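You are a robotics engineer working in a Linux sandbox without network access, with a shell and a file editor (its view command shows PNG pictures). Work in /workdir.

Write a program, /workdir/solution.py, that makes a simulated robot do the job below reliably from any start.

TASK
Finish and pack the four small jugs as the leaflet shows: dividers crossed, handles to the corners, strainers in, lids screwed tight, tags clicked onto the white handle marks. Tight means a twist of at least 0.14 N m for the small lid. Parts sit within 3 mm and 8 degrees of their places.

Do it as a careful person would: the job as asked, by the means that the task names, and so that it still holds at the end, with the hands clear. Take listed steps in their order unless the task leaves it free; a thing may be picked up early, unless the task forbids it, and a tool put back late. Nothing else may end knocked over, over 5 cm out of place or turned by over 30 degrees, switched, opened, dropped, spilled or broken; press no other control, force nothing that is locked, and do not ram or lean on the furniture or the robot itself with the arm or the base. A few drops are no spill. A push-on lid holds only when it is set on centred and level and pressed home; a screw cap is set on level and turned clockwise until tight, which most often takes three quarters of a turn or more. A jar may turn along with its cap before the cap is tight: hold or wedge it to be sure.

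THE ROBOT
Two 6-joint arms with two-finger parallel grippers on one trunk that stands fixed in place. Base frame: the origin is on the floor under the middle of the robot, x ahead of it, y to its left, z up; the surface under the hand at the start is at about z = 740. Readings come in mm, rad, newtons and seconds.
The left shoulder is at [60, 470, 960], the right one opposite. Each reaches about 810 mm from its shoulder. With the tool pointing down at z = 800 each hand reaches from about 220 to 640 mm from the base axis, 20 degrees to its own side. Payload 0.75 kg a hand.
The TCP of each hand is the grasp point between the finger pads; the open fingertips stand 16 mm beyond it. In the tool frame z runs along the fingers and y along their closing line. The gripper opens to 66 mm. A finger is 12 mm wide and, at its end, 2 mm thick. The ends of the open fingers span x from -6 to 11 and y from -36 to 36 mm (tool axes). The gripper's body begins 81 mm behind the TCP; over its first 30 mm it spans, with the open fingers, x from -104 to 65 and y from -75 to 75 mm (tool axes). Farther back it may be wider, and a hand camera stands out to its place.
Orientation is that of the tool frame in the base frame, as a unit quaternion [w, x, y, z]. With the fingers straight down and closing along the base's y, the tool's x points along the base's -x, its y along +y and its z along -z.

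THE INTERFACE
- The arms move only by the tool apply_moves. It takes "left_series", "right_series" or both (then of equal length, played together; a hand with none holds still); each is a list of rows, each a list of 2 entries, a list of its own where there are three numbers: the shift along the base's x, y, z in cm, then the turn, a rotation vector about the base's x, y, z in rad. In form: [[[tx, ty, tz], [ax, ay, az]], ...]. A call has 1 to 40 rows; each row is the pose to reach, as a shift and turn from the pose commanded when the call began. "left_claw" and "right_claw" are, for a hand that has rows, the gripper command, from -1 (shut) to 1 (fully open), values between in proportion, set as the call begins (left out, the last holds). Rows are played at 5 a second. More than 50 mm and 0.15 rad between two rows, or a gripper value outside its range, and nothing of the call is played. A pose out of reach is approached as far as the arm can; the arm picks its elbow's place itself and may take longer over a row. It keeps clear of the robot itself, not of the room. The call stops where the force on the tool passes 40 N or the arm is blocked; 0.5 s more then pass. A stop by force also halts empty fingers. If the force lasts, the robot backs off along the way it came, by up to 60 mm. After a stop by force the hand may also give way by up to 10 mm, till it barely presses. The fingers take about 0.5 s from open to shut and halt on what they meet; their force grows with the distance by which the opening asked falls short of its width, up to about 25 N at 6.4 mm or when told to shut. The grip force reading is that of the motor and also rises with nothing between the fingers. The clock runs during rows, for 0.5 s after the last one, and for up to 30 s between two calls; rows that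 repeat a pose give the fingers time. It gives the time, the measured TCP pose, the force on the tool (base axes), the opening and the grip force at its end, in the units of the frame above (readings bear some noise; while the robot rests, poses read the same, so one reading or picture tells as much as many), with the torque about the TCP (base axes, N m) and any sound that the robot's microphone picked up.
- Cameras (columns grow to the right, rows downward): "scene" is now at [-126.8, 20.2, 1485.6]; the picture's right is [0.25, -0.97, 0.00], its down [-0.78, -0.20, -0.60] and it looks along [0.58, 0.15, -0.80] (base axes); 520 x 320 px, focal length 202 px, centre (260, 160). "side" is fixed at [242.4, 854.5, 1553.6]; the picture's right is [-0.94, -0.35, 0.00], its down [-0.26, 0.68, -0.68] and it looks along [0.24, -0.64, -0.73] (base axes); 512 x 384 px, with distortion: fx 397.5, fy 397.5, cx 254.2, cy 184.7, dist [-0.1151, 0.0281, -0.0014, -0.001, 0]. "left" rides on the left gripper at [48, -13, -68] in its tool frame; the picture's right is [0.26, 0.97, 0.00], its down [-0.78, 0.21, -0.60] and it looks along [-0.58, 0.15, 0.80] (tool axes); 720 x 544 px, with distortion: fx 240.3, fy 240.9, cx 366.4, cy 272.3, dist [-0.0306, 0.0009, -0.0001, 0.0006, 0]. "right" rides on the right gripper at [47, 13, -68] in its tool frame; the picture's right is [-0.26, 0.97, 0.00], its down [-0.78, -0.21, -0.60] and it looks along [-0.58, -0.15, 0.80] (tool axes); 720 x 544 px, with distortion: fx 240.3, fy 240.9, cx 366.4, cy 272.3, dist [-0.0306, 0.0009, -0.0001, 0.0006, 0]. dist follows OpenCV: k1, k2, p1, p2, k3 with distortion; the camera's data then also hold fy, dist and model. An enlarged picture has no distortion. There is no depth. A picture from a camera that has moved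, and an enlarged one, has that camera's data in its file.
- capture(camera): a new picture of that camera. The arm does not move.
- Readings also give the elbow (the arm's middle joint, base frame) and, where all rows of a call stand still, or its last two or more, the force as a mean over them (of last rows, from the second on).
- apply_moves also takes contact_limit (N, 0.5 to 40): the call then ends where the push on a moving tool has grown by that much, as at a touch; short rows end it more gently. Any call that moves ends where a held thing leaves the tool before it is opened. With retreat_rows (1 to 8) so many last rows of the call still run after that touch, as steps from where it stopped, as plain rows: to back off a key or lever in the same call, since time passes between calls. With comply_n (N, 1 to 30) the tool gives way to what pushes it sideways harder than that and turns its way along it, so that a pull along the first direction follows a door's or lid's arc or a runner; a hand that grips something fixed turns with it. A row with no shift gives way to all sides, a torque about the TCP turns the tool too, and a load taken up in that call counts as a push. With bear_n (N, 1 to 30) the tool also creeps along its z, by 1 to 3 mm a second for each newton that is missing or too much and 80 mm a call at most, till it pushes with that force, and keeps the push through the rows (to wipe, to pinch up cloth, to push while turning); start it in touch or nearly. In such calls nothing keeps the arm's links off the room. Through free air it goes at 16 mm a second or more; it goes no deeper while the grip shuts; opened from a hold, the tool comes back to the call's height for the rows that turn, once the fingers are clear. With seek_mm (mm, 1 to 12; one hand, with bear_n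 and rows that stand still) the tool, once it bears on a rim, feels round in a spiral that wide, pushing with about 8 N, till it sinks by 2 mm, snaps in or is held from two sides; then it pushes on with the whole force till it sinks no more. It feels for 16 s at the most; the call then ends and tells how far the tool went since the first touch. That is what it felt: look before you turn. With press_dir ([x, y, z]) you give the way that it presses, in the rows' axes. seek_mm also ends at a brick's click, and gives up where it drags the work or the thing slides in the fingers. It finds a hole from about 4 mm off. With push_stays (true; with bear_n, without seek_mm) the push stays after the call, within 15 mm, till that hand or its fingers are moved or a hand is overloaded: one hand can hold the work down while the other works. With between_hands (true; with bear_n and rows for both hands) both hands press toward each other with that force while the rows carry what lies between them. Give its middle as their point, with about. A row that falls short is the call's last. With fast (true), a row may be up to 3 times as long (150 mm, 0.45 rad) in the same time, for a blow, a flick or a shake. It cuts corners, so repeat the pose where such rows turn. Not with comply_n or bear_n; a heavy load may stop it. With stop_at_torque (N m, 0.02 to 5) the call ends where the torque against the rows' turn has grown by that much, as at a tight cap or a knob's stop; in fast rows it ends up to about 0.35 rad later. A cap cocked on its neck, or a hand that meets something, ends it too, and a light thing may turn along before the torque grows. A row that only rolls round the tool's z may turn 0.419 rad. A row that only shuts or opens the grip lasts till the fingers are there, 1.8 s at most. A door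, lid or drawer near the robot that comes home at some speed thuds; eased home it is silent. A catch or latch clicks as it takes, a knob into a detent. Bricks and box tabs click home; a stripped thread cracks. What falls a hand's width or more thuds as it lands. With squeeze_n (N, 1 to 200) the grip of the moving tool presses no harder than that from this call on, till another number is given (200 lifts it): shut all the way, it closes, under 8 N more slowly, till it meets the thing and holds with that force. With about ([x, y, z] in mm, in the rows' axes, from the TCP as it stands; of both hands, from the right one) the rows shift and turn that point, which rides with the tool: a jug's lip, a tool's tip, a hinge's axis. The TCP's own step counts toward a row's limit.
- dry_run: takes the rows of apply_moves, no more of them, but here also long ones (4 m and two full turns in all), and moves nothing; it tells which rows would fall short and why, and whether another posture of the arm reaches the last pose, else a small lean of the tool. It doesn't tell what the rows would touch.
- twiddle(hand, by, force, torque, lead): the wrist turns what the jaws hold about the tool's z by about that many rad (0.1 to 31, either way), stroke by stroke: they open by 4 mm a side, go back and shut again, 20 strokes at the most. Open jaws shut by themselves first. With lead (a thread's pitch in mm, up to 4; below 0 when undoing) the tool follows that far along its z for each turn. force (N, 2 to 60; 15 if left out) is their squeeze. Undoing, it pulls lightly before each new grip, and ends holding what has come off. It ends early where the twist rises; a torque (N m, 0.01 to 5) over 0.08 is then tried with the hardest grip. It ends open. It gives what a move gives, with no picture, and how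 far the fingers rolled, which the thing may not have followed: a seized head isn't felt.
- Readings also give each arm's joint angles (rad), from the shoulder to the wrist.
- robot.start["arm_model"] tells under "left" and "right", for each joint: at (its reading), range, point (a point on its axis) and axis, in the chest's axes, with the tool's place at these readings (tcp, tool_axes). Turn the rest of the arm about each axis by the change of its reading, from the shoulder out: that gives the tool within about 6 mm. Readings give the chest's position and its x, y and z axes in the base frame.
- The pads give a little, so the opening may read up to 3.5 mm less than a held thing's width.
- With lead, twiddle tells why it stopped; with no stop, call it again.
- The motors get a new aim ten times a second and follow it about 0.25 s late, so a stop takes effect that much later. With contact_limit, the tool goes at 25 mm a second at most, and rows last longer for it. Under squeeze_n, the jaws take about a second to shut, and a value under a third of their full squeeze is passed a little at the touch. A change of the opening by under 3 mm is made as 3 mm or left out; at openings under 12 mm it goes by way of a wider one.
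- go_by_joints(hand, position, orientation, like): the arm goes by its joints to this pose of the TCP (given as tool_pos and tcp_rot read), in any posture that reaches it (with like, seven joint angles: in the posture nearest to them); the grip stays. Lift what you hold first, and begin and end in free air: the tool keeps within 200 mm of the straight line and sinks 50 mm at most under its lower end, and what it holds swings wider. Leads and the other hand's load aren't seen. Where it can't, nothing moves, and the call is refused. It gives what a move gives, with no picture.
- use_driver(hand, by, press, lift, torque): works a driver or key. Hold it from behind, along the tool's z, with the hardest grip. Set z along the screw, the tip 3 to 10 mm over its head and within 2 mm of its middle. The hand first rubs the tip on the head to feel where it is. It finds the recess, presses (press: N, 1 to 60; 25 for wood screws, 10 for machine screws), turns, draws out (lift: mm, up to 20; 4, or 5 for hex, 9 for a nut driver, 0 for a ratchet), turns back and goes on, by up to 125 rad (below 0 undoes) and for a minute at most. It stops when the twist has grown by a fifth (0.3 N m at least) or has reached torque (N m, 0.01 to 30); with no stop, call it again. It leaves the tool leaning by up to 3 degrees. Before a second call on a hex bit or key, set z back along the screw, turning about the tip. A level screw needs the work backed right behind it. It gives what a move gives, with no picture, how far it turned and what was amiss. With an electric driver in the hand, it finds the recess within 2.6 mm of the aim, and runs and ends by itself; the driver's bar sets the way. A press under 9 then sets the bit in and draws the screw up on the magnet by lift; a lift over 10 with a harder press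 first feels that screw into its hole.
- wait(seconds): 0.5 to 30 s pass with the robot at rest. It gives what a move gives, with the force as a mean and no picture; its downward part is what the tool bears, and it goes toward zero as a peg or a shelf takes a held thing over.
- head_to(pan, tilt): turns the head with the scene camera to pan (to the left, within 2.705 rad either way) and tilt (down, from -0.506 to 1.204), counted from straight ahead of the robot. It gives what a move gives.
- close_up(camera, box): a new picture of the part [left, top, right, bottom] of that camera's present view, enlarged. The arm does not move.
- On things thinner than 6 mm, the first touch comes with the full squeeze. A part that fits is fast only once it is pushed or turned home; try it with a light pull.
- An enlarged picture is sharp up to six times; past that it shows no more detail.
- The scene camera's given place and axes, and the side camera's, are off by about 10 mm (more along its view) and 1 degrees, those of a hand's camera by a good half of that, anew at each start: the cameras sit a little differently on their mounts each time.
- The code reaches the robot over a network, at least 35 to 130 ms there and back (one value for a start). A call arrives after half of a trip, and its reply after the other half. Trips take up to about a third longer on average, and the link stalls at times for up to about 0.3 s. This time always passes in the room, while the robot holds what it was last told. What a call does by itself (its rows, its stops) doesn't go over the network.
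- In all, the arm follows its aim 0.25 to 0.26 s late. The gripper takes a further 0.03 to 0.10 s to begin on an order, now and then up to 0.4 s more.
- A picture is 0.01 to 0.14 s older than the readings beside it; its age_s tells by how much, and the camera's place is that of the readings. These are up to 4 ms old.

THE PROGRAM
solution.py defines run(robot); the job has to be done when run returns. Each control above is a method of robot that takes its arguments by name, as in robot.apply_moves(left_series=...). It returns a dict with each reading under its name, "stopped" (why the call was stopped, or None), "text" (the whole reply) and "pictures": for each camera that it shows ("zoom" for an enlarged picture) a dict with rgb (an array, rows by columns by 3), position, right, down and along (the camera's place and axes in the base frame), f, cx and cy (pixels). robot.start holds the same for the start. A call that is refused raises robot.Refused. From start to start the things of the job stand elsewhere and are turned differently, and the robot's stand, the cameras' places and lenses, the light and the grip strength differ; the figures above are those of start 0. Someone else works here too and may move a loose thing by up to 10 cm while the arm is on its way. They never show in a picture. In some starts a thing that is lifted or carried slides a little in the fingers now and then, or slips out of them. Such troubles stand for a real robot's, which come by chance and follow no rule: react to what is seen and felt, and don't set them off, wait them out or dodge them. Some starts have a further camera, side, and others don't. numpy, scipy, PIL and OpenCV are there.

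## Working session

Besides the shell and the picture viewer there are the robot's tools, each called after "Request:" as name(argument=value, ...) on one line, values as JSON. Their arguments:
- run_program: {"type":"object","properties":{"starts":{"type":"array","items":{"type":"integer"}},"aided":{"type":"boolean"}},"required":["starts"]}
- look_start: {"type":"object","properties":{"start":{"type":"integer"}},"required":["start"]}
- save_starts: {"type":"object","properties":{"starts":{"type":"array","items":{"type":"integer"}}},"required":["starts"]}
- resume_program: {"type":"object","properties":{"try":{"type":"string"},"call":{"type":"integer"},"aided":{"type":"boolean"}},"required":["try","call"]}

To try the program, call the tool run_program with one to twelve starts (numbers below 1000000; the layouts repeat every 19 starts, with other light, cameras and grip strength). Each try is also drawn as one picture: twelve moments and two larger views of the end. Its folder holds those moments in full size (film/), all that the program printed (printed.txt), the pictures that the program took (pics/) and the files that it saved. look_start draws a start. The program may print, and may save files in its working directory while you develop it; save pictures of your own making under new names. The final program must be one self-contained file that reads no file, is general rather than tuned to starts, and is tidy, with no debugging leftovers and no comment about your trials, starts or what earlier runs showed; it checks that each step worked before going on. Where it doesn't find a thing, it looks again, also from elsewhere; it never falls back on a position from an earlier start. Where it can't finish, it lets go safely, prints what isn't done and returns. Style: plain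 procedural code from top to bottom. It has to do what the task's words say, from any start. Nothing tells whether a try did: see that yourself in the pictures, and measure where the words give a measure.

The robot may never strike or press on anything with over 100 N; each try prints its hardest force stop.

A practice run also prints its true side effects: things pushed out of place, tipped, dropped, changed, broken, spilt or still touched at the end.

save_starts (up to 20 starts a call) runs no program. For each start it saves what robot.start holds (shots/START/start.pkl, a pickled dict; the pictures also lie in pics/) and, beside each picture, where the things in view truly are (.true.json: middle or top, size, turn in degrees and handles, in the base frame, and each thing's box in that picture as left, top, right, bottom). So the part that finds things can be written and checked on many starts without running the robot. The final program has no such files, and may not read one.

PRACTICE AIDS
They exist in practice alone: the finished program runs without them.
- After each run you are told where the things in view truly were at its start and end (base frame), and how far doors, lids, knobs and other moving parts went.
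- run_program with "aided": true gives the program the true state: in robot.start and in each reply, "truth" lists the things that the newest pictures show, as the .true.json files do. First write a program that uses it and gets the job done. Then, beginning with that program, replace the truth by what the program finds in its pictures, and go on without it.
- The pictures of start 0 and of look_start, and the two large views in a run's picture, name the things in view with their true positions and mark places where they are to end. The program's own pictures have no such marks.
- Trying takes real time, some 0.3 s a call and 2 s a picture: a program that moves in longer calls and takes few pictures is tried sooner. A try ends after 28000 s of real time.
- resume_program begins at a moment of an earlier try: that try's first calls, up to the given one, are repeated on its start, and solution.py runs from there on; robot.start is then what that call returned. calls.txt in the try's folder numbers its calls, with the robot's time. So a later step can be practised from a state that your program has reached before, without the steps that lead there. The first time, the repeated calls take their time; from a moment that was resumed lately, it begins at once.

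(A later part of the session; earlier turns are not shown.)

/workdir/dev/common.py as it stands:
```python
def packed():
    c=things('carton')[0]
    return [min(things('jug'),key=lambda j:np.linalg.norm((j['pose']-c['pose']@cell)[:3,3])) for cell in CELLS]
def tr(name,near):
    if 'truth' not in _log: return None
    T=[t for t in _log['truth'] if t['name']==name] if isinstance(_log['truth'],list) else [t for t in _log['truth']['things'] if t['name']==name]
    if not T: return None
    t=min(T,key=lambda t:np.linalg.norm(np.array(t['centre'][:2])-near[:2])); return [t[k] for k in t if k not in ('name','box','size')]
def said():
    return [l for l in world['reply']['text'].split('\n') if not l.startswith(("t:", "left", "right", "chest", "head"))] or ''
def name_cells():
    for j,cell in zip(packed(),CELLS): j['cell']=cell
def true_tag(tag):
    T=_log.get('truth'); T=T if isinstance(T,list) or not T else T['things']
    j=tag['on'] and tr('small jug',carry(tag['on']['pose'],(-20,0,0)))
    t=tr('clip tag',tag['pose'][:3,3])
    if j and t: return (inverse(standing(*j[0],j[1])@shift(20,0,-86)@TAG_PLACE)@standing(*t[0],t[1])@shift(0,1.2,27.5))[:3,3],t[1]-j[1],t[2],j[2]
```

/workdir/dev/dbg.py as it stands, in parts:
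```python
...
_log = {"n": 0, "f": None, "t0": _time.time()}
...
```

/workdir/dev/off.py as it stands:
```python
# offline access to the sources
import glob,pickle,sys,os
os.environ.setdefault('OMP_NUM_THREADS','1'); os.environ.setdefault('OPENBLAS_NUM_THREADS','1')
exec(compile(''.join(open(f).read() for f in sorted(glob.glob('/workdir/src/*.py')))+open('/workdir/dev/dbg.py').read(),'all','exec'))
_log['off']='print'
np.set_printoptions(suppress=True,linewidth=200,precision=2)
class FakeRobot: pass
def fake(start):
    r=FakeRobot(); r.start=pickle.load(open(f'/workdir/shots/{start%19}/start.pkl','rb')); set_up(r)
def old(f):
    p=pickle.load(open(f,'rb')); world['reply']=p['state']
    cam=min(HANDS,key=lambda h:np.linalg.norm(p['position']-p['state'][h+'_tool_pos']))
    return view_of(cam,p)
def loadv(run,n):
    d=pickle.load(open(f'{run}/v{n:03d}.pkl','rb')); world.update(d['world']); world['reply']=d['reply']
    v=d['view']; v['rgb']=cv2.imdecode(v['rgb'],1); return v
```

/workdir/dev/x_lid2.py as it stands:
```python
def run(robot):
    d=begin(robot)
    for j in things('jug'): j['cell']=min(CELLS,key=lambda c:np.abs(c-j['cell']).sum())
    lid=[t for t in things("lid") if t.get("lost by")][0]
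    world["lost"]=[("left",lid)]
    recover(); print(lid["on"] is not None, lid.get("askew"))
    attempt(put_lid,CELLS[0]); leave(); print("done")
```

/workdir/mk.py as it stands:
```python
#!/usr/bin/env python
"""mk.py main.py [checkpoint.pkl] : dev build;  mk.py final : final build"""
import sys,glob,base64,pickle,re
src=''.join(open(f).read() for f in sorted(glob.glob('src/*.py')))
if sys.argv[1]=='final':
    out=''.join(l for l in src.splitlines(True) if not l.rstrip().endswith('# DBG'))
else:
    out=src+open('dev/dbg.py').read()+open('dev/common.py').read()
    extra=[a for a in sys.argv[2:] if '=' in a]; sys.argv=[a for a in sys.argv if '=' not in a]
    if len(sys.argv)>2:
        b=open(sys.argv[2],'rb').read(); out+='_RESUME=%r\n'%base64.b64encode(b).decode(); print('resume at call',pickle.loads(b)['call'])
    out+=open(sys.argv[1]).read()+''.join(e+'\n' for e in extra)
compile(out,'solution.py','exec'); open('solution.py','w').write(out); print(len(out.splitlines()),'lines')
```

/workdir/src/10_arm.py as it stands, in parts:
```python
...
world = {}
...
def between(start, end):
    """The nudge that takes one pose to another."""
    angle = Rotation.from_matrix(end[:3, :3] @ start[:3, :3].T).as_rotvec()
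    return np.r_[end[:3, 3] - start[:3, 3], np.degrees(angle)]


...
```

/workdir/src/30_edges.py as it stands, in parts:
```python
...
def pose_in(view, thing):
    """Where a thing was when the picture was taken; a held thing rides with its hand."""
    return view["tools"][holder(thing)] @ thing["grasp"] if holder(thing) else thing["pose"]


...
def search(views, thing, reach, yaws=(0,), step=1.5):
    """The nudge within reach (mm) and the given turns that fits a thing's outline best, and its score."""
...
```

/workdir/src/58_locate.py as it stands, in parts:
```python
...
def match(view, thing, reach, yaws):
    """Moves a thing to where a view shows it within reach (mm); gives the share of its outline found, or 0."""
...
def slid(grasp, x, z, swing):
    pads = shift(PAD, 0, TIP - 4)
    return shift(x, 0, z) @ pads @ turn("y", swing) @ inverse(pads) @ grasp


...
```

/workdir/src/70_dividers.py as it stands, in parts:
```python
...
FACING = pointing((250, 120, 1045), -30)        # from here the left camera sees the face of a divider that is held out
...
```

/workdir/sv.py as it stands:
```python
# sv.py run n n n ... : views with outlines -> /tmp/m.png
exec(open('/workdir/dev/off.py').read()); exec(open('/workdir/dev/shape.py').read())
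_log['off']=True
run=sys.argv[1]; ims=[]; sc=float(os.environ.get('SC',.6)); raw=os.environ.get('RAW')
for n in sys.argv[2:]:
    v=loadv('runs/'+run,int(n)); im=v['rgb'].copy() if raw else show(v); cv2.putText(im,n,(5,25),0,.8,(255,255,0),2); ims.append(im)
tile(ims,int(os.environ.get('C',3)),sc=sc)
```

```bash
cd /workdir && sed -n 428,446p runs/063_start48/calls.txt | cut -c1-140; grep -v " servo \| fit \| search " runs/067_start48/log.txt | cut -c1-200 | head -20; SC=0.62 python sv.py 067_start48 114
```

```text
428 707.6 s apply_moves
429 708.7 s apply_moves
430 710.4 s apply_moves
431 712.1 s apply_moves
432 721.5 s apply_moves
433 722.7 s wait
434 724.3 s apply_moves
435 726.1 s apply_moves
436 727.3 s wait
437 728.4 s apply_moves
438 728.5 s close_up
439 735.4 s apply_moves
440 735.6 s close_up
441 737.6 s apply_moves
442 737.8 s close_up
443 739.6 s apply_moves
444 740.9 s apply_moves
445 742.1 s apply_moves
446 743.2 s apply_moves
729.8 play left 2 {} at [ 517.5   179.66 1019.66] lag [ 0.05 -0.59  1.91 -0.24  0.05 -0.23] F [-10.7, 6.5, -4.5] M [0.02, -0.03, -0.01] gap 57.40 32.90 
732.0 play right 2 {} at [ 246.46 -436.63 1018.95] lag [ 0.42  0.96  6.66  0.78 -0.23 -0.22] F [4.4, 1.4, 2.4] M [0.01, 0.0, -0.05] gap 55.50 0.10 
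732.0 view 114 left
732.0 match lid [517.42 179.5  906.51] 139.77 0.00 by [0. 0. 0. 0. 0. 0.] found 0.00 0.16
732.0 view 115 left
732.0 match lid [517.42 179.5  740.  ] 139.77 0.00 by [0. 0. 0. 0. 0. 0.] found 0.00 0.00
732.0 view 116 left
732.0 found lid (579 157 -89: 0.11) (545 211 -80: 0.10) (471 125 169: 0.10) (603 291 -89: 0.09) (403 119 0: 0.09)
732.0 route left 24 0 0 0.00 [30, 27]
740.0 play left 25 {} at [515.26 183.44 958.49] lag [  1.01   0.97 -10.81   1.86   3.     0.49] F [12.3, -7.1, 0.9] M [0.19, 0.12, 0.03] gap 57.40 32.50 
740.0 view 117 left
740.0 match lid [517.42 179.5  740.  ] 139.77 0.00 by [0. 0. 0. 0. 0. 0.] found 0.00 0.00
740.0 view 118 left
740.0 found lid (646 54 -50: 0.12) (486 220 -150: 0.11) (492 148 139: 0.11) (494 56 0: 0.08) (452 56 -179: 0.08)
740.0 route left 7 0 0 0.00 [26, 27]
743.2 play left 8 {} at [516.79 179.22 958.24] lag [-1.92  1.81 -0.06 -0.17  2.17 -0.29] F [-9.7, 6.8, -2.8] M [-0.15, -0.04, -0.02] gap 57.40 32.40 
743.2 view 119 left
743.2 found lid (665 19 90: 0.17) (691 303 30: 0.12) (667 59 90: 0.11) (653 273 -119: 0.10) (493 133 159: 0.09)
743.2 view 120 left
743.2 match lid [665.42  19.5  740.  ] 90.00 0.00 by [0. 0. 0. 0. 0. 0.] found 0.00 0.27
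```

View /tmp/m.png

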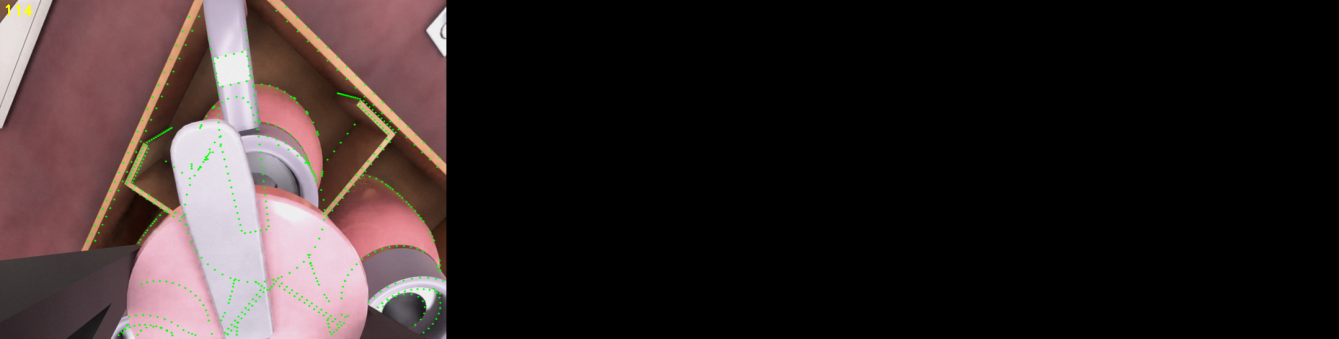

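```bash
cd /workdir && python mk.py dev/x_lid2.py /tmp/cp_lid.pkl
```

```text
resume at call 442
2392 lines
```

Request:
resume_program(try="063_start48", call=442, aided=true)

```text
start 48: the program ran to its end; ended at 857 s after 89 calls; force stops 0; side effects: none; picture: runs/068_start48/film.png
truly, at the start (base frame, mm): 
truly, at the end (base frame, mm): display carton middle [457.0, 235.0, 790.0], turned -85.0 degrees; card divider middle [456.0, 236.0, 789.0], turned -86.0 degrees; card divider middle [456.0, 236.0, 789.0], turned 5.0 degrees; small jug middle [394.0, 162.0, 830.0], turned 50.0 degrees; small jug middle [519.0, 309.0, 830.0], turned -130.0 degrees; tea strainer middle [506.0, 292.0, 876.0], turned -174.0 degrees; small jug middle [531.0, 172.0, 830.0], turned 139.0 degrees; tea strainer middle [407.0, 177.0, 876.0], turned -123.0 degrees; small jug middle [383.0, 297.0, 830.0], turned -40.0 degrees; tea strainer middle [398.0, 283.0, 876.0], turned 101.0 degrees; small lid middle [521.0, 181.0, 920.0], turned 140.0 degrees; clip tag middle [460.0, -14.0, 780.0], turned -90.0 degrees; small lid middle [311.0, -52.0, 756.0], turned 32.0 degrees; clip tag middle [460.0, -68.0, 780.0], turned -90.0 degrees; small lid middle [312.0, -141.0, 756.0], turned 43.0 degrees; clip tag middle [460.0, -122.0, 780.0], turned -90.0 degrees
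True -4.345994454444508
done
```

```bash
cd /workdir && python mk.py dev/full.py '_LIMIT=9000'; cat tw.sh off.sh
```

```text
2411 lines
#!/bin/bash
for r in "$@"; do echo "== $r"; awk '/ TURN /{ if($3>345) printf "%d:%d ", $3,$5*100; next} / RESULT .* jug \[/ && !/TRUE/{s=$0; sub(/.*RESULT/,"",s); gsub(/[\[\]]/," ",s); split(s,a," "); printf " => short %.1f jug %.1f %.1f %.1f\n",a[6],a[8],a[9],a[13]}' runs/$r/log.txt; done | cut -c1-250
#!/bin/bash
for r in "$@"; do echo "== $r"; awk '/ STEP /{st=$3; if(n) printf "\n"; n=0} / OFF /{s=$0; sub(/.*\[/,"",s); sub(/\]/,"",s); split(s,a," "); if(!n) printf "%d:",st; n++; printf " (%.1f %.1f %.1f°)",a[1],a[2],a[4]} END{printf "\n"}' runs/$r/log.txt | tr '\n' '|'; echo; done
```

Request:
run_program(starts=[57,58,59,60,61,62,63,64])

```text
start 57: the program ran to its end; ended at 1433 s after 982 calls; force stops 0; side effects: none; picture: runs/069_start57/film.png
truly, at the start (base frame, mm): display carton middle [489.0, 194.0, 790.0], turned -90.0 degrees; card divider middle [535.0, -90.0, 785.0], turned -90.0 degrees; card divider middle [618.0, -72.0, 785.0], turned -99.0 degrees; small jug middle [383.0, 412.0, 826.0], turned -2.0 degrees; tea strainer middle [404.0, 26.0, 767.0], turned -86.0 degrees; small jug middle [353.0, 533.0, 826.0], turned -5.0 degrees; tea strainer middle [407.0, -57.0, 767.0], turned -103.0 degrees; small jug middle [566.0, 418.0, 826.0], turned 19.0 degrees; tea strainer middle [412.0, -131.0, 767.0], turned -92.0 degrees; small jug middle [632.0, 583.0, 826.0], turned -9.0 degrees; tea strainer middle [515.0, -258.0, 767.0], turned -88.0 degrees; small lid middle [311.0, 36.0, 756.0], turned 38.0 degrees; clip tag middle [460.0, -14.0, 780.0], turned -90.0 degrees;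 small lid middle [311.0, -52.0, 756.0], turned 32.0 degrees; clip tag middle [460.0, -68.0, 780.0], turned -90.0 degrees; small lid middle [312.0, -141.0, 756.0], turned 43.0 degrees
truly, at the end (base frame, mm): display carton middle [456.0, 219.0, 790.0], turned -93.0 degrees; card divider middle [456.0, 220.0, 789.0], turned -93.0 degrees; card divider middle [456.0, 220.0, 789.0], turned -2.0 degrees; small jug middle [384.0, 154.0, 830.0], turned 43.0 degrees; small jug middle [528.0, 285.0, 830.0], turned -138.0 degrees; tea strainer middle [512.0, 272.0, 876.0], turned 177.0 degrees; small jug middle [522.0, 148.0, 830.0], turned 132.0 degrees; tea strainer middle [400.0, 168.0, 876.0], turned 40.0 degrees; small jug middle [391.0, 291.0, 830.0], turned -48.0 degrees; tea strainer middle [405.0, 277.0, 876.0], turned 44.0 degrees; small lid middle [519.0, 276.0, 920.0], turned -138.0 degrees; clip tag middle [361.0, 133.0, 889.0], turned 41.0 degrees; small lid middle [514.0, 157.0, 920.0], turned 133.0 degrees; clip tag middle [450.0, -16.0, 751.0], turned 75.0 degrees; small lid middle [393.0, 163.0, 920.0], turned 43.0 degrees; clip tag middle [460.0, -122.0, 780.0], turned -90.0 degrees
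Trouble: the right arm was stopped: stopped in row 4 (right hand): the held thing left the tool; the commanded pose is now the measured one
Trouble: a tag is not to be found
Trouble: a tag is not to be found
STOPPED at 18 tag 2 three tries have failed

start 58: the program ran to its end; ended at 1748 s after 1183 calls; force stops 0; side effects: none; picture: runs/069_start58/film.png
truly, at the start (base frame, mm): display carton middle [470.0, 215.0, 790.0], turned -89.0 degrees; card divider middle [519.0, -61.0, 785.0], turned -88.0 degrees; card divider middle [606.0, -98.0, 785.0], turned -85.0 degrees; small jug middle [378.0, 427.0, 826.0], turned 9.0 degrees; tea strainer middle [402.0, 40.0, 767.0], turned -102.0 degrees; small jug middle [356.0, 587.0, 826.0], turned 2.0 degrees; tea strainer middle [404.0, -43.0, 767.0], turned -83.0 degrees; small jug middle [560.0, 432.0, 826.0], turned -8.0 degrees; tea strainer middle [400.0, -129.0, 767.0], turned -85.0 degrees; small jug middle [536.0, 600.0, 826.0], turned -38.0 degrees; tea strainer middle [407.0, -199.0, 767.0], turned -100.0 degrees; small lid middle [311.0, 36.0, 756.0], turned 38.0 degrees; clip tag middle [460.0, -14.0, 780.0], turned -90.0 degrees; small lid middle [311.0, -52.0, 756.0], turned 32.0 degrees; clip tag middle [460.0, -68.0, 780.0], turned -90.0 degrees; small lid middle [312.0, -141.0, 756.0], turned 43.0 degrees
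truly, at the end (base frame, mm): display carton middle [452.0, 231.0, 790.0], turned -89.0 degrees; card divider middle [453.0, 231.0, 789.0], turned -89.0 degrees; card divider middle [454.0, 230.0, 789.0], turned 1.0 degrees; small jug middle [384.0, 297.0, 830.0], turned -44.0 degrees; small jug middle [519.0, 300.0, 830.0], turned -134.0 degrees; tea strainer middle [504.0, 286.0, 876.0], turned -157.0 degrees; small jug middle [385.0, 163.0, 830.0], turned 43.0 degrees; tea strainer middle [399.0, 178.0, 876.0], turned 47.0 degrees; small jug middle [522.0, 164.0, 830.0], turned 136.0 degrees; tea strainer middle [398.0, 283.0, 876.0], turned 3.0 degrees; small lid middle [510.0, 290.0, 920.0], turned -134.0 degrees; clip tag middle [361.0, 142.0, 889.0], turned 43.0 degrees; small lid middle [513.0, 173.0, 920.0], turned 136.0 degrees; clip tag middle [545.0, 142.0, 889.0], turned 137.0 degrees; small lid middle [394.0, 172.0, 920.0], turned 44.0 degrees; clip tag middle [541.0, 323.0, 889.0], turned -134.0 degrees
done 1740

start 59: the program ran to its end; ended at 1773 s after 1205 calls; force stops 0; side effects: none; picture: runs/069_start59/film.png
truly, at the start (base frame, mm): display carton middle [505.0, 190.0, 790.0], turned -92.0 degrees; card divider middle [526.0, -91.0, 785.0], turned -87.0 degrees; card divider middle [630.0, -89.0, 785.0], turned -91.0 degrees; small jug middle [359.0, 419.0, 826.0], turned 8.0 degrees; tea strainer middle [315.0, 152.0, 767.0], turned -55.0 degrees; small jug middle [355.0, 577.0, 826.0], turned 2.0 degrees; tea strainer middle [398.0, -61.0, 767.0], turned -93.0 degrees; small jug middle [577.0, 440.0, 826.0], turned -13.0 degrees; tea strainer middle [397.0, -140.0, 767.0], turned -92.0 degrees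; small jug middle [595.0, 585.0, 826.0], turned -12.0 degrees; tea strainer middle [397.0, -211.0, 767.0], turned -90.0 degrees; small lid middle [311.0, 36.0, 756.0], turned 38.0 degrees; clip tag middle [460.0, -14.0, 780.0], turned -90.0 degrees; small lid middle [311.0, -52.0, 756.0], turned 32.0 degrees; clip tag middle [460.0, -68.0, 780.0], turned -90.0 degrees; small lid middle [312.0, -141.0, 756.0], turned 43.0 degrees
truly, at the end (base frame, mm): display carton middle [474.0, 237.0, 790.0], turned -92.0 degrees; card divider middle [475.0, 236.0, 789.0], turned -93.0 degrees; card divider middle [475.0, 237.0, 789.0], turned -3.0 degrees; small jug middle [404.0, 173.0, 830.0], turned 43.0 degrees; tea strainer middle [531.0, 289.0, 876.0], turned -133.0 degrees; small jug middle [541.0, 165.0, 830.0], turned 133.0 degrees; tea strainer middle [528.0, 180.0, 876.0], turned -52.0 degrees; small jug middle [546.0, 302.0, 830.0], turned -138.0 degrees; tea strainer middle [418.0, 186.0, 876.0], turned -141.0 degrees; small jug middle [409.0, 306.0, 830.0], turned -48.0 degrees; tea strainer middle [422.0, 292.0, 876.0], turned -109.0 degrees; small lid middle [532.0, 175.0, 920.0], turned 132.0 degrees; clip tag middle [380.0, 151.0, 889.0], turned 42.0 degrees; small lid middle [536.0, 293.0, 920.0], turned -138.0 degrees; clip tag middle [388.0, 330.0, 889.0], turned -47.0 degrees; small lid middle [413.0, 181.0, 920.0], turned 43.0 degrees
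done 1764

start 60: the program ran to its end; ended at 1778 s after 1166 calls; force stops 0; side effects: none; picture: runs/069_start60/film.png
truly, at the start (base frame, mm): display carton middle [460.0, 210.0, 790.0], turned -90.0 degrees; card divider middle [529.0, -101.0, 785.0], turned -90.0 degrees; card divider middle [613.0, -116.0, 785.0], turned -88.0 degrees; small jug middle [370.0, 423.0, 826.0], turned 26.0 degrees; tea strainer middle [396.0, 16.0, 767.0], turned -94.0 degrees; small jug middle [367.0, 585.0, 826.0], turned 28.0 degrees; tea strainer middle [397.0, -68.0, 767.0], turned -90.0 degrees; small jug middle [589.0, 409.0, 826.0], turned -14.0 degrees; tea strainer middle [407.0, -137.0, 767.0], turned -91.0 degrees; small jug middle [594.0, 576.0, 826.0], turned -26.0 degrees; tea strainer middle [401.0, -197.0, 767.0], turned -91.0 degrees; small lid middle [311.0, 36.0, 756.0], turned 38.0 degrees; clip tag middle [460.0, -14.0, 780.0], turned -90.0 degrees; small lid middle [311.0, -52.0, 756.0], turned 32.0 degrees; clip tag middle [460.0, -68.0, 780.0], turned -90.0 degrees; small lid middle [312.0, -141.0, 756.0], turned 43.0 degrees
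truly, at the end (base frame, mm): display carton middle [455.0, 216.0, 790.0], turned -90.0 degrees; card divider middle [455.0, 217.0, 789.0], turned -90.0 degrees; card divider middle [455.0, 218.0, 789.0], turned 0.0 degrees; small jug middle [523.0, 148.0, 830.0], turned 134.0 degrees; tea strainer middle [507.0, 162.0, 876.0], turned -138.0 degrees; small jug middle [523.0, 284.0, 830.0], turned -135.0 degrees; tea strainer middle [508.0, 269.0, 876.0], turned -136.0 degrees; small jug middle [388.0, 149.0, 830.0], turned 45.0 degrees; tea strainer middle [403.0, 163.0, 876.0], turned -44.0 degrees; small jug middle [387.0, 284.0, 830.0], turned -46.0 degrees; tea strainer middle [401.0, 270.0, 876.0], turned -76.0 degrees; small lid middle [514.0, 275.0, 920.0], turned -135.0 degrees; clip tag middle [365.0, 126.0, 889.0], turned 45.0 degrees; small lid middle [514.0, 157.0, 920.0], turned 134.0 degrees; clip tag middle [365.0, 307.0, 889.0], turned -46.0 degrees; small lid middle [397.0, 158.0, 920.0], turned 46.0 degrees
done 1769

start 61: the program ran to its end; ended at 392 s after 240 calls; force stops 0; side effects: fin divider on the floor; picture: runs/069_start61/film.png
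truly, at the start (base frame, mm): display carton middle [473.0, 220.0, 790.0], turned -90.0 degrees; card divider middle [525.0, -91.0, 785.0], turned -91.0 degrees; card divider middle [607.0, -93.0, 785.0], turned -94.0 degrees; small jug middle [338.0, 416.0, 826.0], turned -10.0 degrees; tea strainer middle [397.0, 20.0, 767.0], turned -90.0 degrees; small jug middle [336.0, 530.0, 826.0], turned 1.0 degrees; tea strainer middle [397.0, -55.0, 767.0], turned -86.0 degrees; small jug middle [528.0, 442.0, 826.0], turned -18.0 degrees; tea strainer middle [397.0, -141.0, 767.0], turned -95.0 degrees; small jug middle [554.0, 622.0, 826.0], turned 24.0 degrees; tea strainer middle [404.0, -220.0, 767.0], turned -76.0 degrees; small lid middle [311.0, 36.0, 756.0], turned 38.0 degrees; clip tag middle [460.0, -14.0, 780.0], turned -90.0 degrees; small lid middle [311.0, -52.0, 756.0], turned 32.0 degrees; clip tag middle [460.0, -68.0, 780.0], turned -90.0 degrees; small lid middle [312.0, -141.0, 756.0], turned 43.0 degrees
truly, at the end (base frame, mm): display carton middle [467.0, 232.0, 790.0], turned -91.0 degrees; card divider middle [466.0, 231.0, 789.0], turned -91.0 degrees; card divider middle [206.0, -78.0, 47.0], turned -83.0 degrees; small jug middle [338.0, 416.0, 826.0], turned -10.0 degrees; tea strainer middle [397.0, 20.0, 767.0], turned -90.0 degrees; small jug middle [336.0, 530.0, 826.0], turned 1.0 degrees; tea strainer middle [397.0, -55.0, 767.0], turned -86.0 degrees; small jug middle [528.0, 442.0, 826.0], turned -18.0 degrees; tea strainer middle [397.0, -141.0, 767.0], turned -95.0 degrees; small jug middle [554.0, 622.0, 826.0], turned 24.0 degrees; tea strainer middle [404.0, -220.0, 767.0], turned -76.0 degrees; small lid middle [311.0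, 36.0, 756.0], turned 38.0 degrees; clip tag middle [460.0, -14.0, 780.0], turned -90.0 degrees; small lid middle [311.0, -52.0, 756.0], turned 32.0 degrees; clip tag middle [460.0, -68.0, 780.0], turned -90.0 degrees; small lid middle [312.0, -141.0, 756.0], turned 43.0 degrees
Trouble: the left hand could not take a cross divider
Trouble: the divider is not in the hand
Trouble: the divider is not in the hand
STOPPED at 3 cross divider three tries have failed
Trouble: a place is out of the right hand's reach

start 62: the program ran to its end; ended at 1733 s after 1176 calls; force stops 0; side effects: none; picture: runs/069_start62/film.png
truly, at the start (base frame, mm): 
truly, at the end (base frame, mm): display carton middle [454.0, 216.0, 790.0], turned -90.0 degrees; card divider middle [454.0, 218.0, 789.0], turned -90.0 degrees; card divider middle [454.0, 218.0, 789.0], turned 2.0 degrees; small jug middle [386.0, 284.0, 830.0], turned -45.0 degrees; tea strainer middle [508.0, 162.0, 876.0], turned 111.0 degrees; small jug middle [523.0, 284.0, 830.0], turned -137.0 degrees; tea strainer middle [509.0, 271.0, 876.0], turned -144.0 degrees; small jug middle [386.0, 149.0, 830.0], turned 45.0 degrees; tea strainer middle [401.0, 163.0, 876.0], turned 26.0 degrees; small jug middle [523.0, 148.0, 830.0], turned 136.0 degrees; tea strainer middle [400.0, 271.0, 876.0], turned -175.0 degrees; small lid middle [513.0, 275.0, 920.0], turned -136.0 degrees; clip tag middle [546.0, 306.0, 889.0], turned -138.0 degrees; small lid middle [513.0, 157.0, 920.0], turned 136.0 degrees; clip tag middle [363.0, 307.0, 889.0], turned -45.0 degrees; small lid middle [395.0, 158.0, 920.0], turned 46.0 degrees
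done 1724

start 63: the program ran to its end; ended at 1738 s after 1227 calls; force stops 0; side effects: none; picture: runs/069_start63/film.png
truly, at the start (base frame, mm): display carton middle [460.0, 210.0, 790.0], turned -90.0 degrees; card divider middle [519.0, -78.0, 785.0], turned -93.0 degrees; card divider middle [608.0, -102.0, 785.0], turned -86.0 degrees; small jug middle [354.0, 442.0, 826.0], turned -7.0 degrees; tea strainer middle [403.0, 16.0, 767.0], turned -90.0 degrees; small jug middle [352.0, 592.0, 826.0], turned 36.0 degrees; tea strainer middle [397.0, -57.0, 767.0], turned -90.0 degrees; small jug middle [548.0, 436.0, 826.0], turned 29.0 degrees; tea strainer middle [406.0, -129.0, 767.0], turned -66.0 degrees; small jug middle [599.0, 605.0, 826.0], turned 5.0 degrees; tea strainer middle [401.0, -216.0, 767.0], turned -104.0 degrees; small lid middle [311.0, 36.0, 756.0], turned 38.0 degrees; clip tag middle [460.0, -14.0, 780.0], turned -90.0 degrees; small lid middle [311.0, -52.0, 756.0], turned 32.0 degrees; clip tag middle [460.0, -68.0, 780.0], turned -90.0 degrees; small lid middle [312.0, -141.0, 756.0], turned 43.0 degrees
truly, at the end (base frame, mm): display carton middle [458.0, 217.0, 790.0], turned -90.0 degrees; card divider middle [458.0, 218.0, 789.0], turned -90.0 degrees; card divider middle [457.0, 219.0, 789.0], turned 0.0 degrees; small jug middle [389.0, 149.0, 830.0], turned 45.0 degrees; tea strainer middle [512.0, 164.0, 876.0], turned -156.0 degrees; small jug middle [527.0, 285.0, 830.0], turned -135.0 degrees; tea strainer middle [513.0, 270.0, 876.0], turned -149.0 degrees; small jug middle [526.0, 149.0, 830.0], turned 135.0 degrees; tea strainer middle [404.0, 164.0, 876.0], turned 22.0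 degrees; small jug middle [391.0, 286.0, 830.0], turned -46.0 degrees; tea strainer middle [405.0, 272.0, 876.0], turned -90.0 degrees; small lid middle [518.0, 275.0, 920.0], turned -136.0 degrees; clip tag middle [367.0, 127.0, 889.0], turned 44.0 degrees; small lid middle [517.0, 158.0, 920.0], turned 135.0 degrees; clip tag middle [369.0, 309.0, 889.0], turned -45.0 degrees; small lid middle [399.0, 158.0, 920.0], turned 45.0 degrees
Trouble: the left arm was stopped: stopped in row 7 (left hand): the held thing left the tool; the commanded pose is now the measured one
Trouble: the left arm was stopped: it fell short
done 1730

start 64: the program ran to its end; ended at 1685 s after 1171 calls; force stops 0; side effects: none; picture: runs/069_start64/film.png
truly, at the start (base frame, mm): display carton middle [441.0, 216.0, 790.0], turned -92.0 degrees; card divider middle [533.0, -112.0, 785.0], turned -89.0 degrees; card divider middle [645.0, -121.0, 785.0], turned -91.0 degrees; small jug middle [386.0, 448.0, 826.0], turned 0.0 degrees; tea strainer middle [400.0, 5.0, 767.0], turned -100.0 degrees; small jug middle [361.0, 591.0, 826.0], turned 3.0 degrees; tea strainer middle [397.0, -57.0, 767.0], turned -90.0 degrees; small jug middle [561.0, 418.0, 826.0], turned 5.0 degrees; tea strainer middle [401.0, -146.0, 767.0], turned -81.0 degrees; small jug middle [523.0, 577.0, 826.0], turned 9.0 degrees; tea strainer middle [405.0, -227.0, 767.0], turned -77.0 degrees; small lid middle [311.0, 36.0, 756.0], turned 38.0 degrees; clip tag middle [460.0, -14.0, 780.0], turned -90.0 degrees; small lid middle [311.0, -52.0, 756.0], turned 32.0 degrees; clip tag middle [460.0, -68.0, 780.0], turned -90.0 degrees; small lid middle [312.0, -141.0, 756.0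], turned 43.0 degrees
truly, at the end (base frame, mm): display carton middle [436.0, 224.0, 790.0], turned -92.0 degrees; card divider middle [436.0, 224.0, 789.0], turned -91.0 degrees; card divider middle [436.0, 224.0, 789.0], turned -2.0 degrees; small jug middle [507.0, 291.0, 830.0], turned -137.0 degrees; tea strainer middle [487.0, 168.0, 876.0], turned -27.0 degrees; small jug middle [366.0, 159.0, 830.0], turned 43.0 degrees; tea strainer middle [492.0, 277.0, 876.0], turned -137.0 degrees; small jug middle [371.0, 293.0, 830.0], turned -46.0 degrees; tea strainer middle [381.0, 172.0, 876.0], turned 83.0 degrees; small jug middle [501.0, 154.0, 830.0], turned 133.0 degrees; tea strainer middle [385.0, 277.0, 876.0], turned -2.0 degrees; small lid middle [497.0, 282.0, 920.0], turned -136.0 degrees; clip tag middle [349.0, 316.0, 889.0], turned -46.0 degrees; small lid middle [492.0, 163.0, 920.0], turned 133.0 degrees; clip tag middle [530.0, 312.0, 889.0], turned -137.0 degrees; small lid middle [376.0, 168.0, 920.0], turned 43.0 degrees
done 1677
```

```bash
cd /workdir; n=$(grep -n "STEP 3" runs/069_start61/log.txt | cut -d: -f1); tail -n +$n runs/069_start61/log.txt | grep -v " servo \| fit \| search \| route " | cut -c1-215 | head -90
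```

```text
189.6 STEP 3 cross divider real 330 cpu 70 MB 466
189.6 PICK right cross divider 4.80 [118.5  -20.95  85.48] lean 8.00 yaw 90.00
196.2 play right 25 {'right_claw': -0.33333333333333337} at [ 542.35 -245.9   912.64] lag [-2.91 -2.39  0.47 -1.27  2.18 -0.53] F [-10.3, -4.6, -1.3] M [0.0, -0.16, 0.02] gap 20.80 0.10 
197.6 play right 4 {'right_claw': -0.33333333333333337} at [ 581.57 -209.55  901.01] lag [-2.81 -1.18  0.66 -1.57  2.02 -0.51] F [-12.3, -6.6, -1.3] M [0.07, -0.06, -0.01] gap 20.80 0.00 
197.6 view 33 right
197.6 match cross divider [610.51 -93.71 743.26] -93.56 0.11 by [-0.31 -0.43  0.59  0.1   0.04  0.  ] found 0.91 0.91
199.4 play right 4 {} at [ 580.03 -212.    870.01] lag [ -5.06  -0.53 -14.52  -2.11   3.16  -0.17] F [14.8, 7.3, -2.2] M [-0.1, 0.18, 0.04] gap 20.80 0.00 
199.4 view 34 right
199.4 match cross divider [610.77 -93.81 743.33] -93.52 0.07 by [ 0.26 -0.1   0.07  0.07  0.    0.04] found 0.86 0.86
201.4 play right 5 {} at [ 581.73 -210.96  861.08] lag [-3.81  0.08  1.81 -1.13  1.82 -0.23] F [-4.3, -2.9, 2.3] M [-0.1, 0.17, -0.01] gap 20.80 0.00 
202.5 play right 2 {} at [ 582.21 -212.06  854.45] lag [-4.08 -0.99 -0.82 -1.48  1.95 -0.08] F [-8.2, -3.7, 0.8] M [0.06, -0.03, -0.01] gap 20.80 0.00 
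203.5 play right 2 {} at [ 582.46 -211.93  854.59] lag [-3.8  -2.13 -0.78 -1.8   1.98  0.08] F [-11.0, -5.6, 0.4] M [0.02, -0.12, 0.07] gap 20.80 0.00 
204.8 play right 3 {} at [ 582.67 -210.83  845.26] lag [-3.71 -2.1  -0.16 -1.73  2.1  -0.16] F [-10.7, -4.7, 0.5] M [-0.15, 0.13, 0.02] gap 20.80 0.00 
206.0 play right 3 {} at [ 583.51 -210.15  835.48] lag [-2.96 -1.07 -0.33 -1.45  2.12 -0.35] F [-11.5, -4.6, 0.2] M [0.04, -0.03, 0.03] gap 20.80 0.10 
207.2 play right 3 {} at [ 580.62 -211.39  824.15] lag [-2.92 -0.44 -2.12 -1.23  1.9  -0.25] F [-2.1, -0.8, -0.7] M [0.07, -0.09, 0.0] gap 20.80 0.00 
207.2 AT cross divider [-1.96 -0.59 -4.66 -0.02  0.34  0.02]
208.8 play right 4 {'squeeze_n': 200, 'right_claw': np.float64(-1.0)} at [ 580.15 -211.75  824.04] lag [-3.32 -0.74 -2.22 -1.22  2.13 -0.25] F [-6.2, -3.8, 0.0] M [0.06, -0.18, -0.04] gap 1.80 33.30 
210.4 play right 5 {} at [ 583.34 -210.82  859.32] lag [ -4.98  -2.17 -20.55  -2.37   3.68  -0.36] F [1.5, 1.1, -4.4] M [0.07, -0.18, -0.01] gap 1.80 33.70 
215.1 play right 19 {} at [314.11 -93.95 963.9 ] lag [-0.42 -1.25 -5.22 -2.11  1.73  0.14] F [5.5, 7.5, -0.8] M [0.12, -0.11, 0.03] gap 1.80 33.20 
220.0 play left 20 {} at [ 249.39  119.85 1044.99] lag [-0.4   3.03  1.03 -0.21 -0.24  0.61] F [-3.0, 5.2, -3.1] M [-0.18, -0.02, 0.03] gap 21.80 0.00 
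220.0 view 35 left
220.0 match cross divider [378.58  25.34 908.05] -89.53 35.57 by [ 6.06  0.   -0.16 -0.32  0.07 -0.23] found 0.69 0.69
223.2 play right 8 {} at [321.06 -87.13 967.72] lag [-1.94 -2.16  2.81 -1.76  1.32  0.35] F [-7.9, -8.1, -2.3] M [0.06, -0.17, -0.06] gap 1.80 33.20 
224.7 play left 3 {} at [ 250.62  119.01 1045.39] lag [ 0.35  1.99  1.57 -0.09 -0.03  0.02] F [-3.7, 6.4, -3.4] M [-0.12, -0.05, 0.0] gap 21.80 0.10 
224.7 view 36 left
224.7 match cross divider [294.49  33.47 884.29] -90.98 38.77 by [ 0.1   2.44  1.77  0.3   0.9  -0.12] found 0.69 0.70
228.8 play right 12 {} at [309.52 -93.55 968.06] lag [-0.11 -1.3   7.24 -1.29  1.3  -0.24] F [0.4, -1.1, 1.5] M [0.0, 0.02, 0.02] gap 1.80 33.50 
230.2 play left 3 {} at [ 249.87  119.64 1042.22] lag [ 1.62 -0.96 -3.86  0.73  0.31 -0.05] F [4.5, -8.4, 2.5] M [0.16, 0.06, -0.02] gap 21.80 0.00 
230.2 view 37 left
230.2 match cross divider [377.25  28.19 917.53] -89.24 40.63 by [ 0.3   0.   -0.01 -0.3   0.83 -0.51] found 1.00 1.00
230.2 PICK left cross divider 3.08 [-71.58   0.    86.  ] lean 0.00 yaw 180.00
235.3 play left 17 {'left_claw': -0.33333333333333337} at [ 319.46  100.04 1055.91] lag [ 1.05 -0.78 -4.8   0.71  1.52  0.01] F [2.0, -5.6, 0.6] M [0.08, 0.1, 0.1] gap 21.80 0.10 
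235.3 view 38 left
235.3 match cross divider [383.53  27.13 917.16] -89.27 41.67 by [ 6.52 -1.05  0.71 -0.23 -1.11 -0.01] found 0.74 0.74
237.1 play left 4 {} at [ 324.52  100.22 1020.72] lag [ 0.08  1.94  5.49 -0.23  1.21 -0.46] F [-0.5, -0.7, 3.7] M [0.17, 0.08, 0.08] gap 21.80 0.00 
237.1 view 39 left
237.1 match cross divider [383.75  25.76 916.48] -89.67 42.37 by [ 0.29 -1.3  -0.38 -0.9  -0.7  -0.38] found 0.68 0.57
238.7 play left 3 {} at [ 324.1    97.86 1007.12] lag [-0.74  0.8   5.06 -0.13  0.91 -0.4 ] F [-0.5, -1.0, 3.6] M [0.12, 0.08, 0.15] gap 21.80 0.10 
239.8 play left 2 {} at [ 323.93   97.69 1005.25] lag [-2.27 -0.86  5.24 -0.03  0.83 -0.69] F [-0.2, -0.6, 3.2] M [0.12, -0.04, 0.08] gap 21.80 0.00 
240.8 play left 2 {} at [ 325.26   98.25 1004.6 ] lag [-1.97 -1.6   5.17 -0.12  0.71 -0.73] F [-0.3, -0.8, 3.3] M [0.12, 0.02, 0.16] gap 21.80 0.10 
242.0 play left 3 {} at [326.2  100.62 994.2 ] lag [-1.53 -0.23  4.56 -0.5   0.81 -0.47] F [-0.4, -0.7, 3.3] M [0.13, 0.07, 0.17] gap 21.80 0.10 
243.3 play left 3 {} at [327.25  99.39 983.36] lag [ 1.16  0.63  3.82 -0.2   0.85 -0.33] F [0.2, -0.5, 3.7] M [0.12, 0.08, 0.18] gap 21.70 0.00 
244.3 play left 2 {} at [327.25  99.51 980.28] lag [ 2.99  0.82  6.39 -0.31  0.8  -0.31] F [0.4, -0.4, 5.2] M [0.14, 0.04, 0.18] gap 21.70 0.10 
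245.3 play left 2 {} at [326.07  99.5  977.38] lag [ 3.73  1.32  6.3  -0.25  0.69 -0.16] F [1.8, -0.2, 3.8] M [0.11, 0.07, 0.11] gap 21.60 0.10 
245.3 AT cross divider [ 0.67  0.32 -0.13  0.01 -0.12  0.22]
246.9 play left 4 {'squeeze_n': 200, 'left_claw': np.float64(-1.0)} at [324.27  98.93 975.41] lag [ 1.93  0.62  4.4  -0.17  0.87 -0.39] F [-0.2, -0.7, 3.0] M [0.17, 0.02, 0.17] gap 0.00 25.50 
248.6 play left 4 {'left_claw': np.float64(-0.33333333333333337)} at [325.81 100.15 975.39] lag [ 3.53  1.92  4.2  -0.04  0.7  -0.26] F [0.5, 1.2, 3.5] M [-0.05, 0.01, -0.06] gap 21.80 0.20 
250.4 play left 6 {} at [ 324.05   98.88 1048.1 ] lag [ 1.46  0.82 -9.4   1.39  1.44 -0.23] F [0.9, -0.7, -4.8] M [-0.13, -0.07, -0.11] gap 22.00 0.00 
250.4 PICK left cross divider 2.95 [-71.58   0.    86.  ] lean 0.00 yaw 180.00
251.9 play left 3 {'left_claw': -0.33333333333333337} at [ 324.12   97.74 1051.84] lag [  0.23  -0.53 -10.05   1.43   1.32  -0.51] F [0.5, -1.1, -4.0] M [0.01, -0.09, -0.03] gap 22.00 0.10 
251.9 view 40 left
251.9 match cross divider [384.17  25.96 914.51] -89.19 43.39 by [ 2.5   0.4   0.85  0.43 -1.12  0.31] found 0.69 0.69
253.6 play left 4 {} at [ 324.11  101.34 1014.65] lag [ 0.94  2.47  3.49 -0.16  1.16 -0.33] F [1.2, -1.9, 2.9] M [0.13, 0.05, 0.14] gap 22.00 0.00 
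253.6 view 41 left
253.6 match cross divider [384.47  25.58 914.15] -89.33 43.99 by [ 0.22 -0.36 -0.37 -0.88 -0.56 -0.12] found 0.73 0.42
255.2 play left 3 {} at [ 324.69   98.48 1003.49] lag [ 1.93  1.47  4.48 -0.26  1.02 -0.05] F [0.6, -0.5, 3.6] M [0.16, 0.05, 0.15] gap 22.00 0.00 
256.2 play left 2 {} at [ 324.38   99.09 1000.33] lag [ 2.07  1.49  4.14 -0.36  0.98  0.07] F [1.1, 0.3, 2.4] M [0.12, 0.08, 0.14] gap 22.00 0.10 
257.4 play left 3 {} at [321.83  98.47 989.24] lag [ 0.13  0.58  3.1  -0.22  0.87 -0.22] F [0.3, -1.1, 2.4] M [0.11, 0.0, 0.13] gap 22.00 0.00 
258.7 play left 3 {} at [322.94  99.58 980.2 ] lag [-1.52  0.12  4.04 -0.25  1.03 -0.89] F [0.0, -1.5, 2.8] M [0.14, 0.06, 0.17] gap 22.00 0.10 
259.7 play left 2 {} at [324.76  99.18 972.6 ] lag [-0.43  0.06  4.02 -0.4   0.8  -0.67] F [-0.1, -0.6, 2.9] M [0.14, 0.05, 0.16] gap 22.00 0.00 
259.7 AT cross divider [ 0.8  -0.26  0.12 -0.16 -0.29  0.23]
261.3 play left 4 {'squeeze_n': 200, 'left_claw': np.float64(-1.0)} at [323.24  98.87 971.61] lag [-2.03 -0.44  3.02 -0.05  0.98 -1.15] F [-0.6, 0.3, 3.0] M [0.11, 0.28, -0.06] gap 8.00 33.40 
262.9 play left 4 {'left_claw': np.float64(-0.33333333333333337)} at [324.62  99.63 971.4 ] lag [-0.63  0.26  2.82 -0.23  0.99 -0.69] F [-0.4, -1.7, 1.8] M [0.12, 0.04, 0.14] gap 22.00 0.10 
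265.0 play left 7 {} at [ 326.4    99.57 1046.48] lag [ 0.92  0.19 -9.2   1.51  1.23 -0.39] F [0.7, -1.1, -4.2] M [-0.08, -0.1, -0.11] gap 22.00 0.00 
265.0 PICK left cross divider 2.50 [-71.58   0.    86.  ] lean 0.00 yaw 180.00
266.5 play left 3 {'left_claw': -0.33333333333333337} at [ 324.4   100.28 1047.2 ] lag [ 2.42 -0.66 -5.03  0.75  1.34 -0.12] F [3.2, -8.1, 1.4] M [0.21, -0.06, 0.08] gap 22.00 0.00 
266.5 view 42 left
266.5 match cross divider [385.3   23.87 911.38] -89.95 41.70 by [-2.42 -0.   -2.36  0.44  2.34 -0.28] found 0.73 0.73
268.3 play left 4 {} at [ 324.79   97.61 1013.68] lag [-1.57 -0.32  5.47 -0.4   0.69 -0.69] F [-0.1, -0.8, 4.3] M [0.18, -0.03, 0.07] gap 22.00 0.00 
268.3 view 43 left
268.3 match cross divider [385.43  23.28 911.07] -89.95 42.03 by [ 0.29 -0.62 -0.29 -0.44 -0.32  0.01] found 0.64 0.67
269.9 play left 3 {} at [328.4   99.17 999.75] lag [-1.17  0.88  3.76 -0.26  0.98 -0.46] F [-1.3, -1.4, 2.5] M [0.1, 0.09, 0.13] gap 22.00 0.10 
270.9 play left 2 {} at [328.33  98.98 998.29] lag [-0.22  2.43  3.19 -0.18  1.09 -0.27] F [-0.7, 0.5, 2.7] M [0.0, 0.08, 0.04] gap 22.00 0.00 
272.1 play left 3 {} at [328.8   98.4  989.05] lag [ 0.95  2.79  3.9  -0.15  0.89 -0.38] F [0.4, -0.7, 2.9] M [0.14, 0.06, 0.14] gap 21.80 0.20 
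273.3 play left 3 {} at [328.89  98.27 980.95] lag [ 2.22  2.98  5.75 -0.27  0.71 -0.35] F [0.0, -0.6, 3.2] M [0.13, 0.07, 0.17] gap 21.80 0.00 
274.6 play left 3 {} at [329.28  97.43 971.55] lag [ 3.58  2.52  5.94 -0.12  0.48 -0.42] F [-0.5, 0.3, 5.4] M [0.18, 0.07, 0.17] gap 21.70 0.10 
274.6 AT cross divider [ 1.41 -0.45  0.13  0.07 -0.22 -0.16]
276.2 play left 4 {'squeeze_n': 200, 'left_claw': np.float64(-1.0)} at [328.38  97.41 970.19] lag [ 2.58  2.62  4.54 -0.18  0.49 -0.26] F [0.0, 0.5, 3.1] M [0.07, 0.05, 0.05] gap 0.00 25.00 
277.8 play left 4 {'left_claw': np.float64(-0.33333333333333337)} at [330.51  98.62 969.3 ] lag [ 4.88  3.72  3.74 -0.01  0.57 -0.03] F [-0.2, 1.8, 3.4] M [-0.06, 0.02, -0.09] gap 21.80 0.10 
279.6 play left 6 {} at [ 329.62   96.23 1040.99] lag [  2.52   1.23 -10.92   1.16   1.44  -0.41] F [1.6, -1.5, -4.6] M [-0.13, -0.04, -0.13] gap 22.00 0.00 
279.6 PICK left cross divider 2.93 [-71.58   0.    86.  ] lean 0.00 yaw 180.00
281.1 play left 3 {'left_claw': -0.33333333333333337} at [ 326.74   97.29 1045.74] lag [  1.98   0.12 -10.41   1.22   1.54  -0.07] F [1.0, -1.4, -3.2] M [-0.2, 0.01, -0.09] gap 22.00 0.00 
281.1 view 44 left
281.1 match cross divider [380.06  22.26 908.18] -89.96 40.39 by [-2.7  -1.86 -1.58 -0.8   1.58 -0.51] found 0.69 0.69
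282.9 play left 4 {} at [ 321.89   96.11 1011.12] lag [-0.93 -1.    3.25 -0.36  0.9  -0.9 ] F [-1.2, 2.4, 1.0] M [-0.1, -0.03, -0.13] gap 22.00 0.10 
282.9 view 45 left
282.9 match cross divider [380.65  19.64 909.16] -91.82 42.85 by [ 0.53 -2.67  0.95 -1.12 -2.35 -1.67] found 0.70 0.68
284.5 play left 3 {} at [325.22  99.41 995.04] lag [ 0.5   1.07  2.08 -0.14  1.01 -0.29] F [-0.4, -1.9, 3.2] M [0.13, 0.05, 0.14] gap 22.00 0.10 
285.7 play left 3 {} at [325.29  98.59 987.49] lag [ 0.93  1.3   4.66 -0.21  1.    0.13] F [0.7, -0.7, 2.5] M [0.11, 0.1, 0.12] gap 22.00 0.00 
286.9 play left 3 {} at [324.68  98.02 978.79] lag [ 1.    1.17  5.83 -0.35  0.72 -0.25] F [-1.2, -0.6, 3.6] M [0.15, -0.04, 0.16] gap 21.80 0.10 
```

```bash
cd /workdir && cat > dev/t_face.py <<'E'
exec(open('/workdir/dev/off.py').read())
import re,time
_log['off']=True
for run in sys.argv[1:]:
    L=open(run+'/log.txt').read().split('\n'); out=[]
    last=None
    for l in L:
        m=re.match(r'\S+ view (\d+) (\w+)',l)
        if m: last=(int(m[1]),m[2])
        if ' match ' in l and 'divider' in l and last and last[1]=='left' and last[0]<90:
            v=loadv(run,last[0]); th=world['right']['held']
            if not th or np.linalg.norm((v['tools']['left']-FACING)[:3,3])>10: continue
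            g=th['grasp']; P=pose_in(v,th)
            def fitting(sw):
                th['grasp']=slid(g,0,0,sw); return search([v],th,10,step=2.0)[1]
            sc={sw:fitting(sw) for sw in range(-60,61,2)}; b=max(sc,key=sc.get)
            th['grasp']=g; s=match(v,th,10,(-1.5,0,1.5)); d=between(P,pose_in(v,th))
            out.append('%d %s plain %.2f by %s; sc0 %.2f best %d %.2f (%s)'%(last[0],'face' if abs(g[1,1])>.7 else 'FLAP',s,d.round(0).astype(int),sc[0],b,sc[b],l.split()[-2]))
    print(run[5:],'\n   '.join(out[:4]),flush=True)
E
time python dev/t_face.py runs/069_start* runs/062_start50 2>&1 | cut -c1-200
```

```text
069_start57 23 face plain 0.80 by [0 0 1 0 2 0]; sc0 0.63 best 2 0.64 (0.95)
   35 FLAP plain 0.84 by [ 1  0  1  1  0 -1]; sc0 0.73 best 0 0.73 (0.84)
069_start58 23 face plain 0.82 by [0 0 0 1 0 1]; sc0 0.67 best 0 0.67 (0.82)
   35 FLAP plain 1.00 by [1 0 1 0 0 0]; sc0 0.77 best -2 0.79 (1.00)
069_start59 26 face plain 0.92 by [1 0 1 0 1 0]; sc0 0.68 best 2 0.72 (0.98)
   38 FLAP plain 0.98 by [1 0 1 0 1 0]; sc0 0.73 best 0 0.73 (0.98)
069_start60 20 face plain 0.71 by [ 0  3 -1  0  0  0]; sc0 0.60 best 0 0.60 (0.71)
   32 FLAP plain 0.78 by [0 0 0 0 0 0]; sc0 0.65 best -2 0.66 (0.83)
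069_start61 23 face plain 0.96 by [ 0 -1  0  0  0  0]; sc0 0.74 best 0 0.74 (0.96)
   35 FLAP plain 0.95 by [-1  1  0  0 -1  0]; sc0 0.68 best 36 0.83 (0.69)
   36 FLAP plain 0.47 by [-9  5  0  2 -1  2]; sc0 0.28 best -38 0.59 (0.69)
   37 FLAP plain 0.70 by [-6  4  0  0  0  0]; sc0 0.60 best 42 0.85 (1.00)
069_start62 20 face plain 0.57 by [ 1 -3 -1  0  0  0]; sc0 0.55 best 0 0.55 (0.57)
   32 FLAP plain 0.61 by [ 0 -2  0  0  0  0]; sc0 0.66 best 0 0.66 (0.61)
069_start63 20 face plain 0.87 by [ 0  1 -2  0  0  0]; sc0 0.68 best 0 0.68 (0.87)
   32 FLAP plain 0.95 by [-1  1  0 -1 -1  0]; sc0 0.66 best -2 0.72 (0.98)
069_start64 20 face plain 0.94 by [-1  0  0  0  0  0]; sc0 0.75 best 0 0.75 (0.94)
   32 FLAP plain 1.00 by [0 0 0 0 0 0]; sc0 0.76 best 0 0.76 (1.00)
062_start50 23 face plain 0.00 by [0 0 0 0 0 0]; sc0 0.20 best -28 0.74 (0.96)
   24 face plain 0.95 by [-2  1 -1  0 -1  0]; sc0 0.69 best 0 0.69 (0.95)
   40 FLAP plain 0.98 by [ 1  1  0 -1  0  0]; sc0 0.76 best 0 0.76 (0.98)
real	0m14.838s
user	0m14.117s
sys	0m0.410s
```

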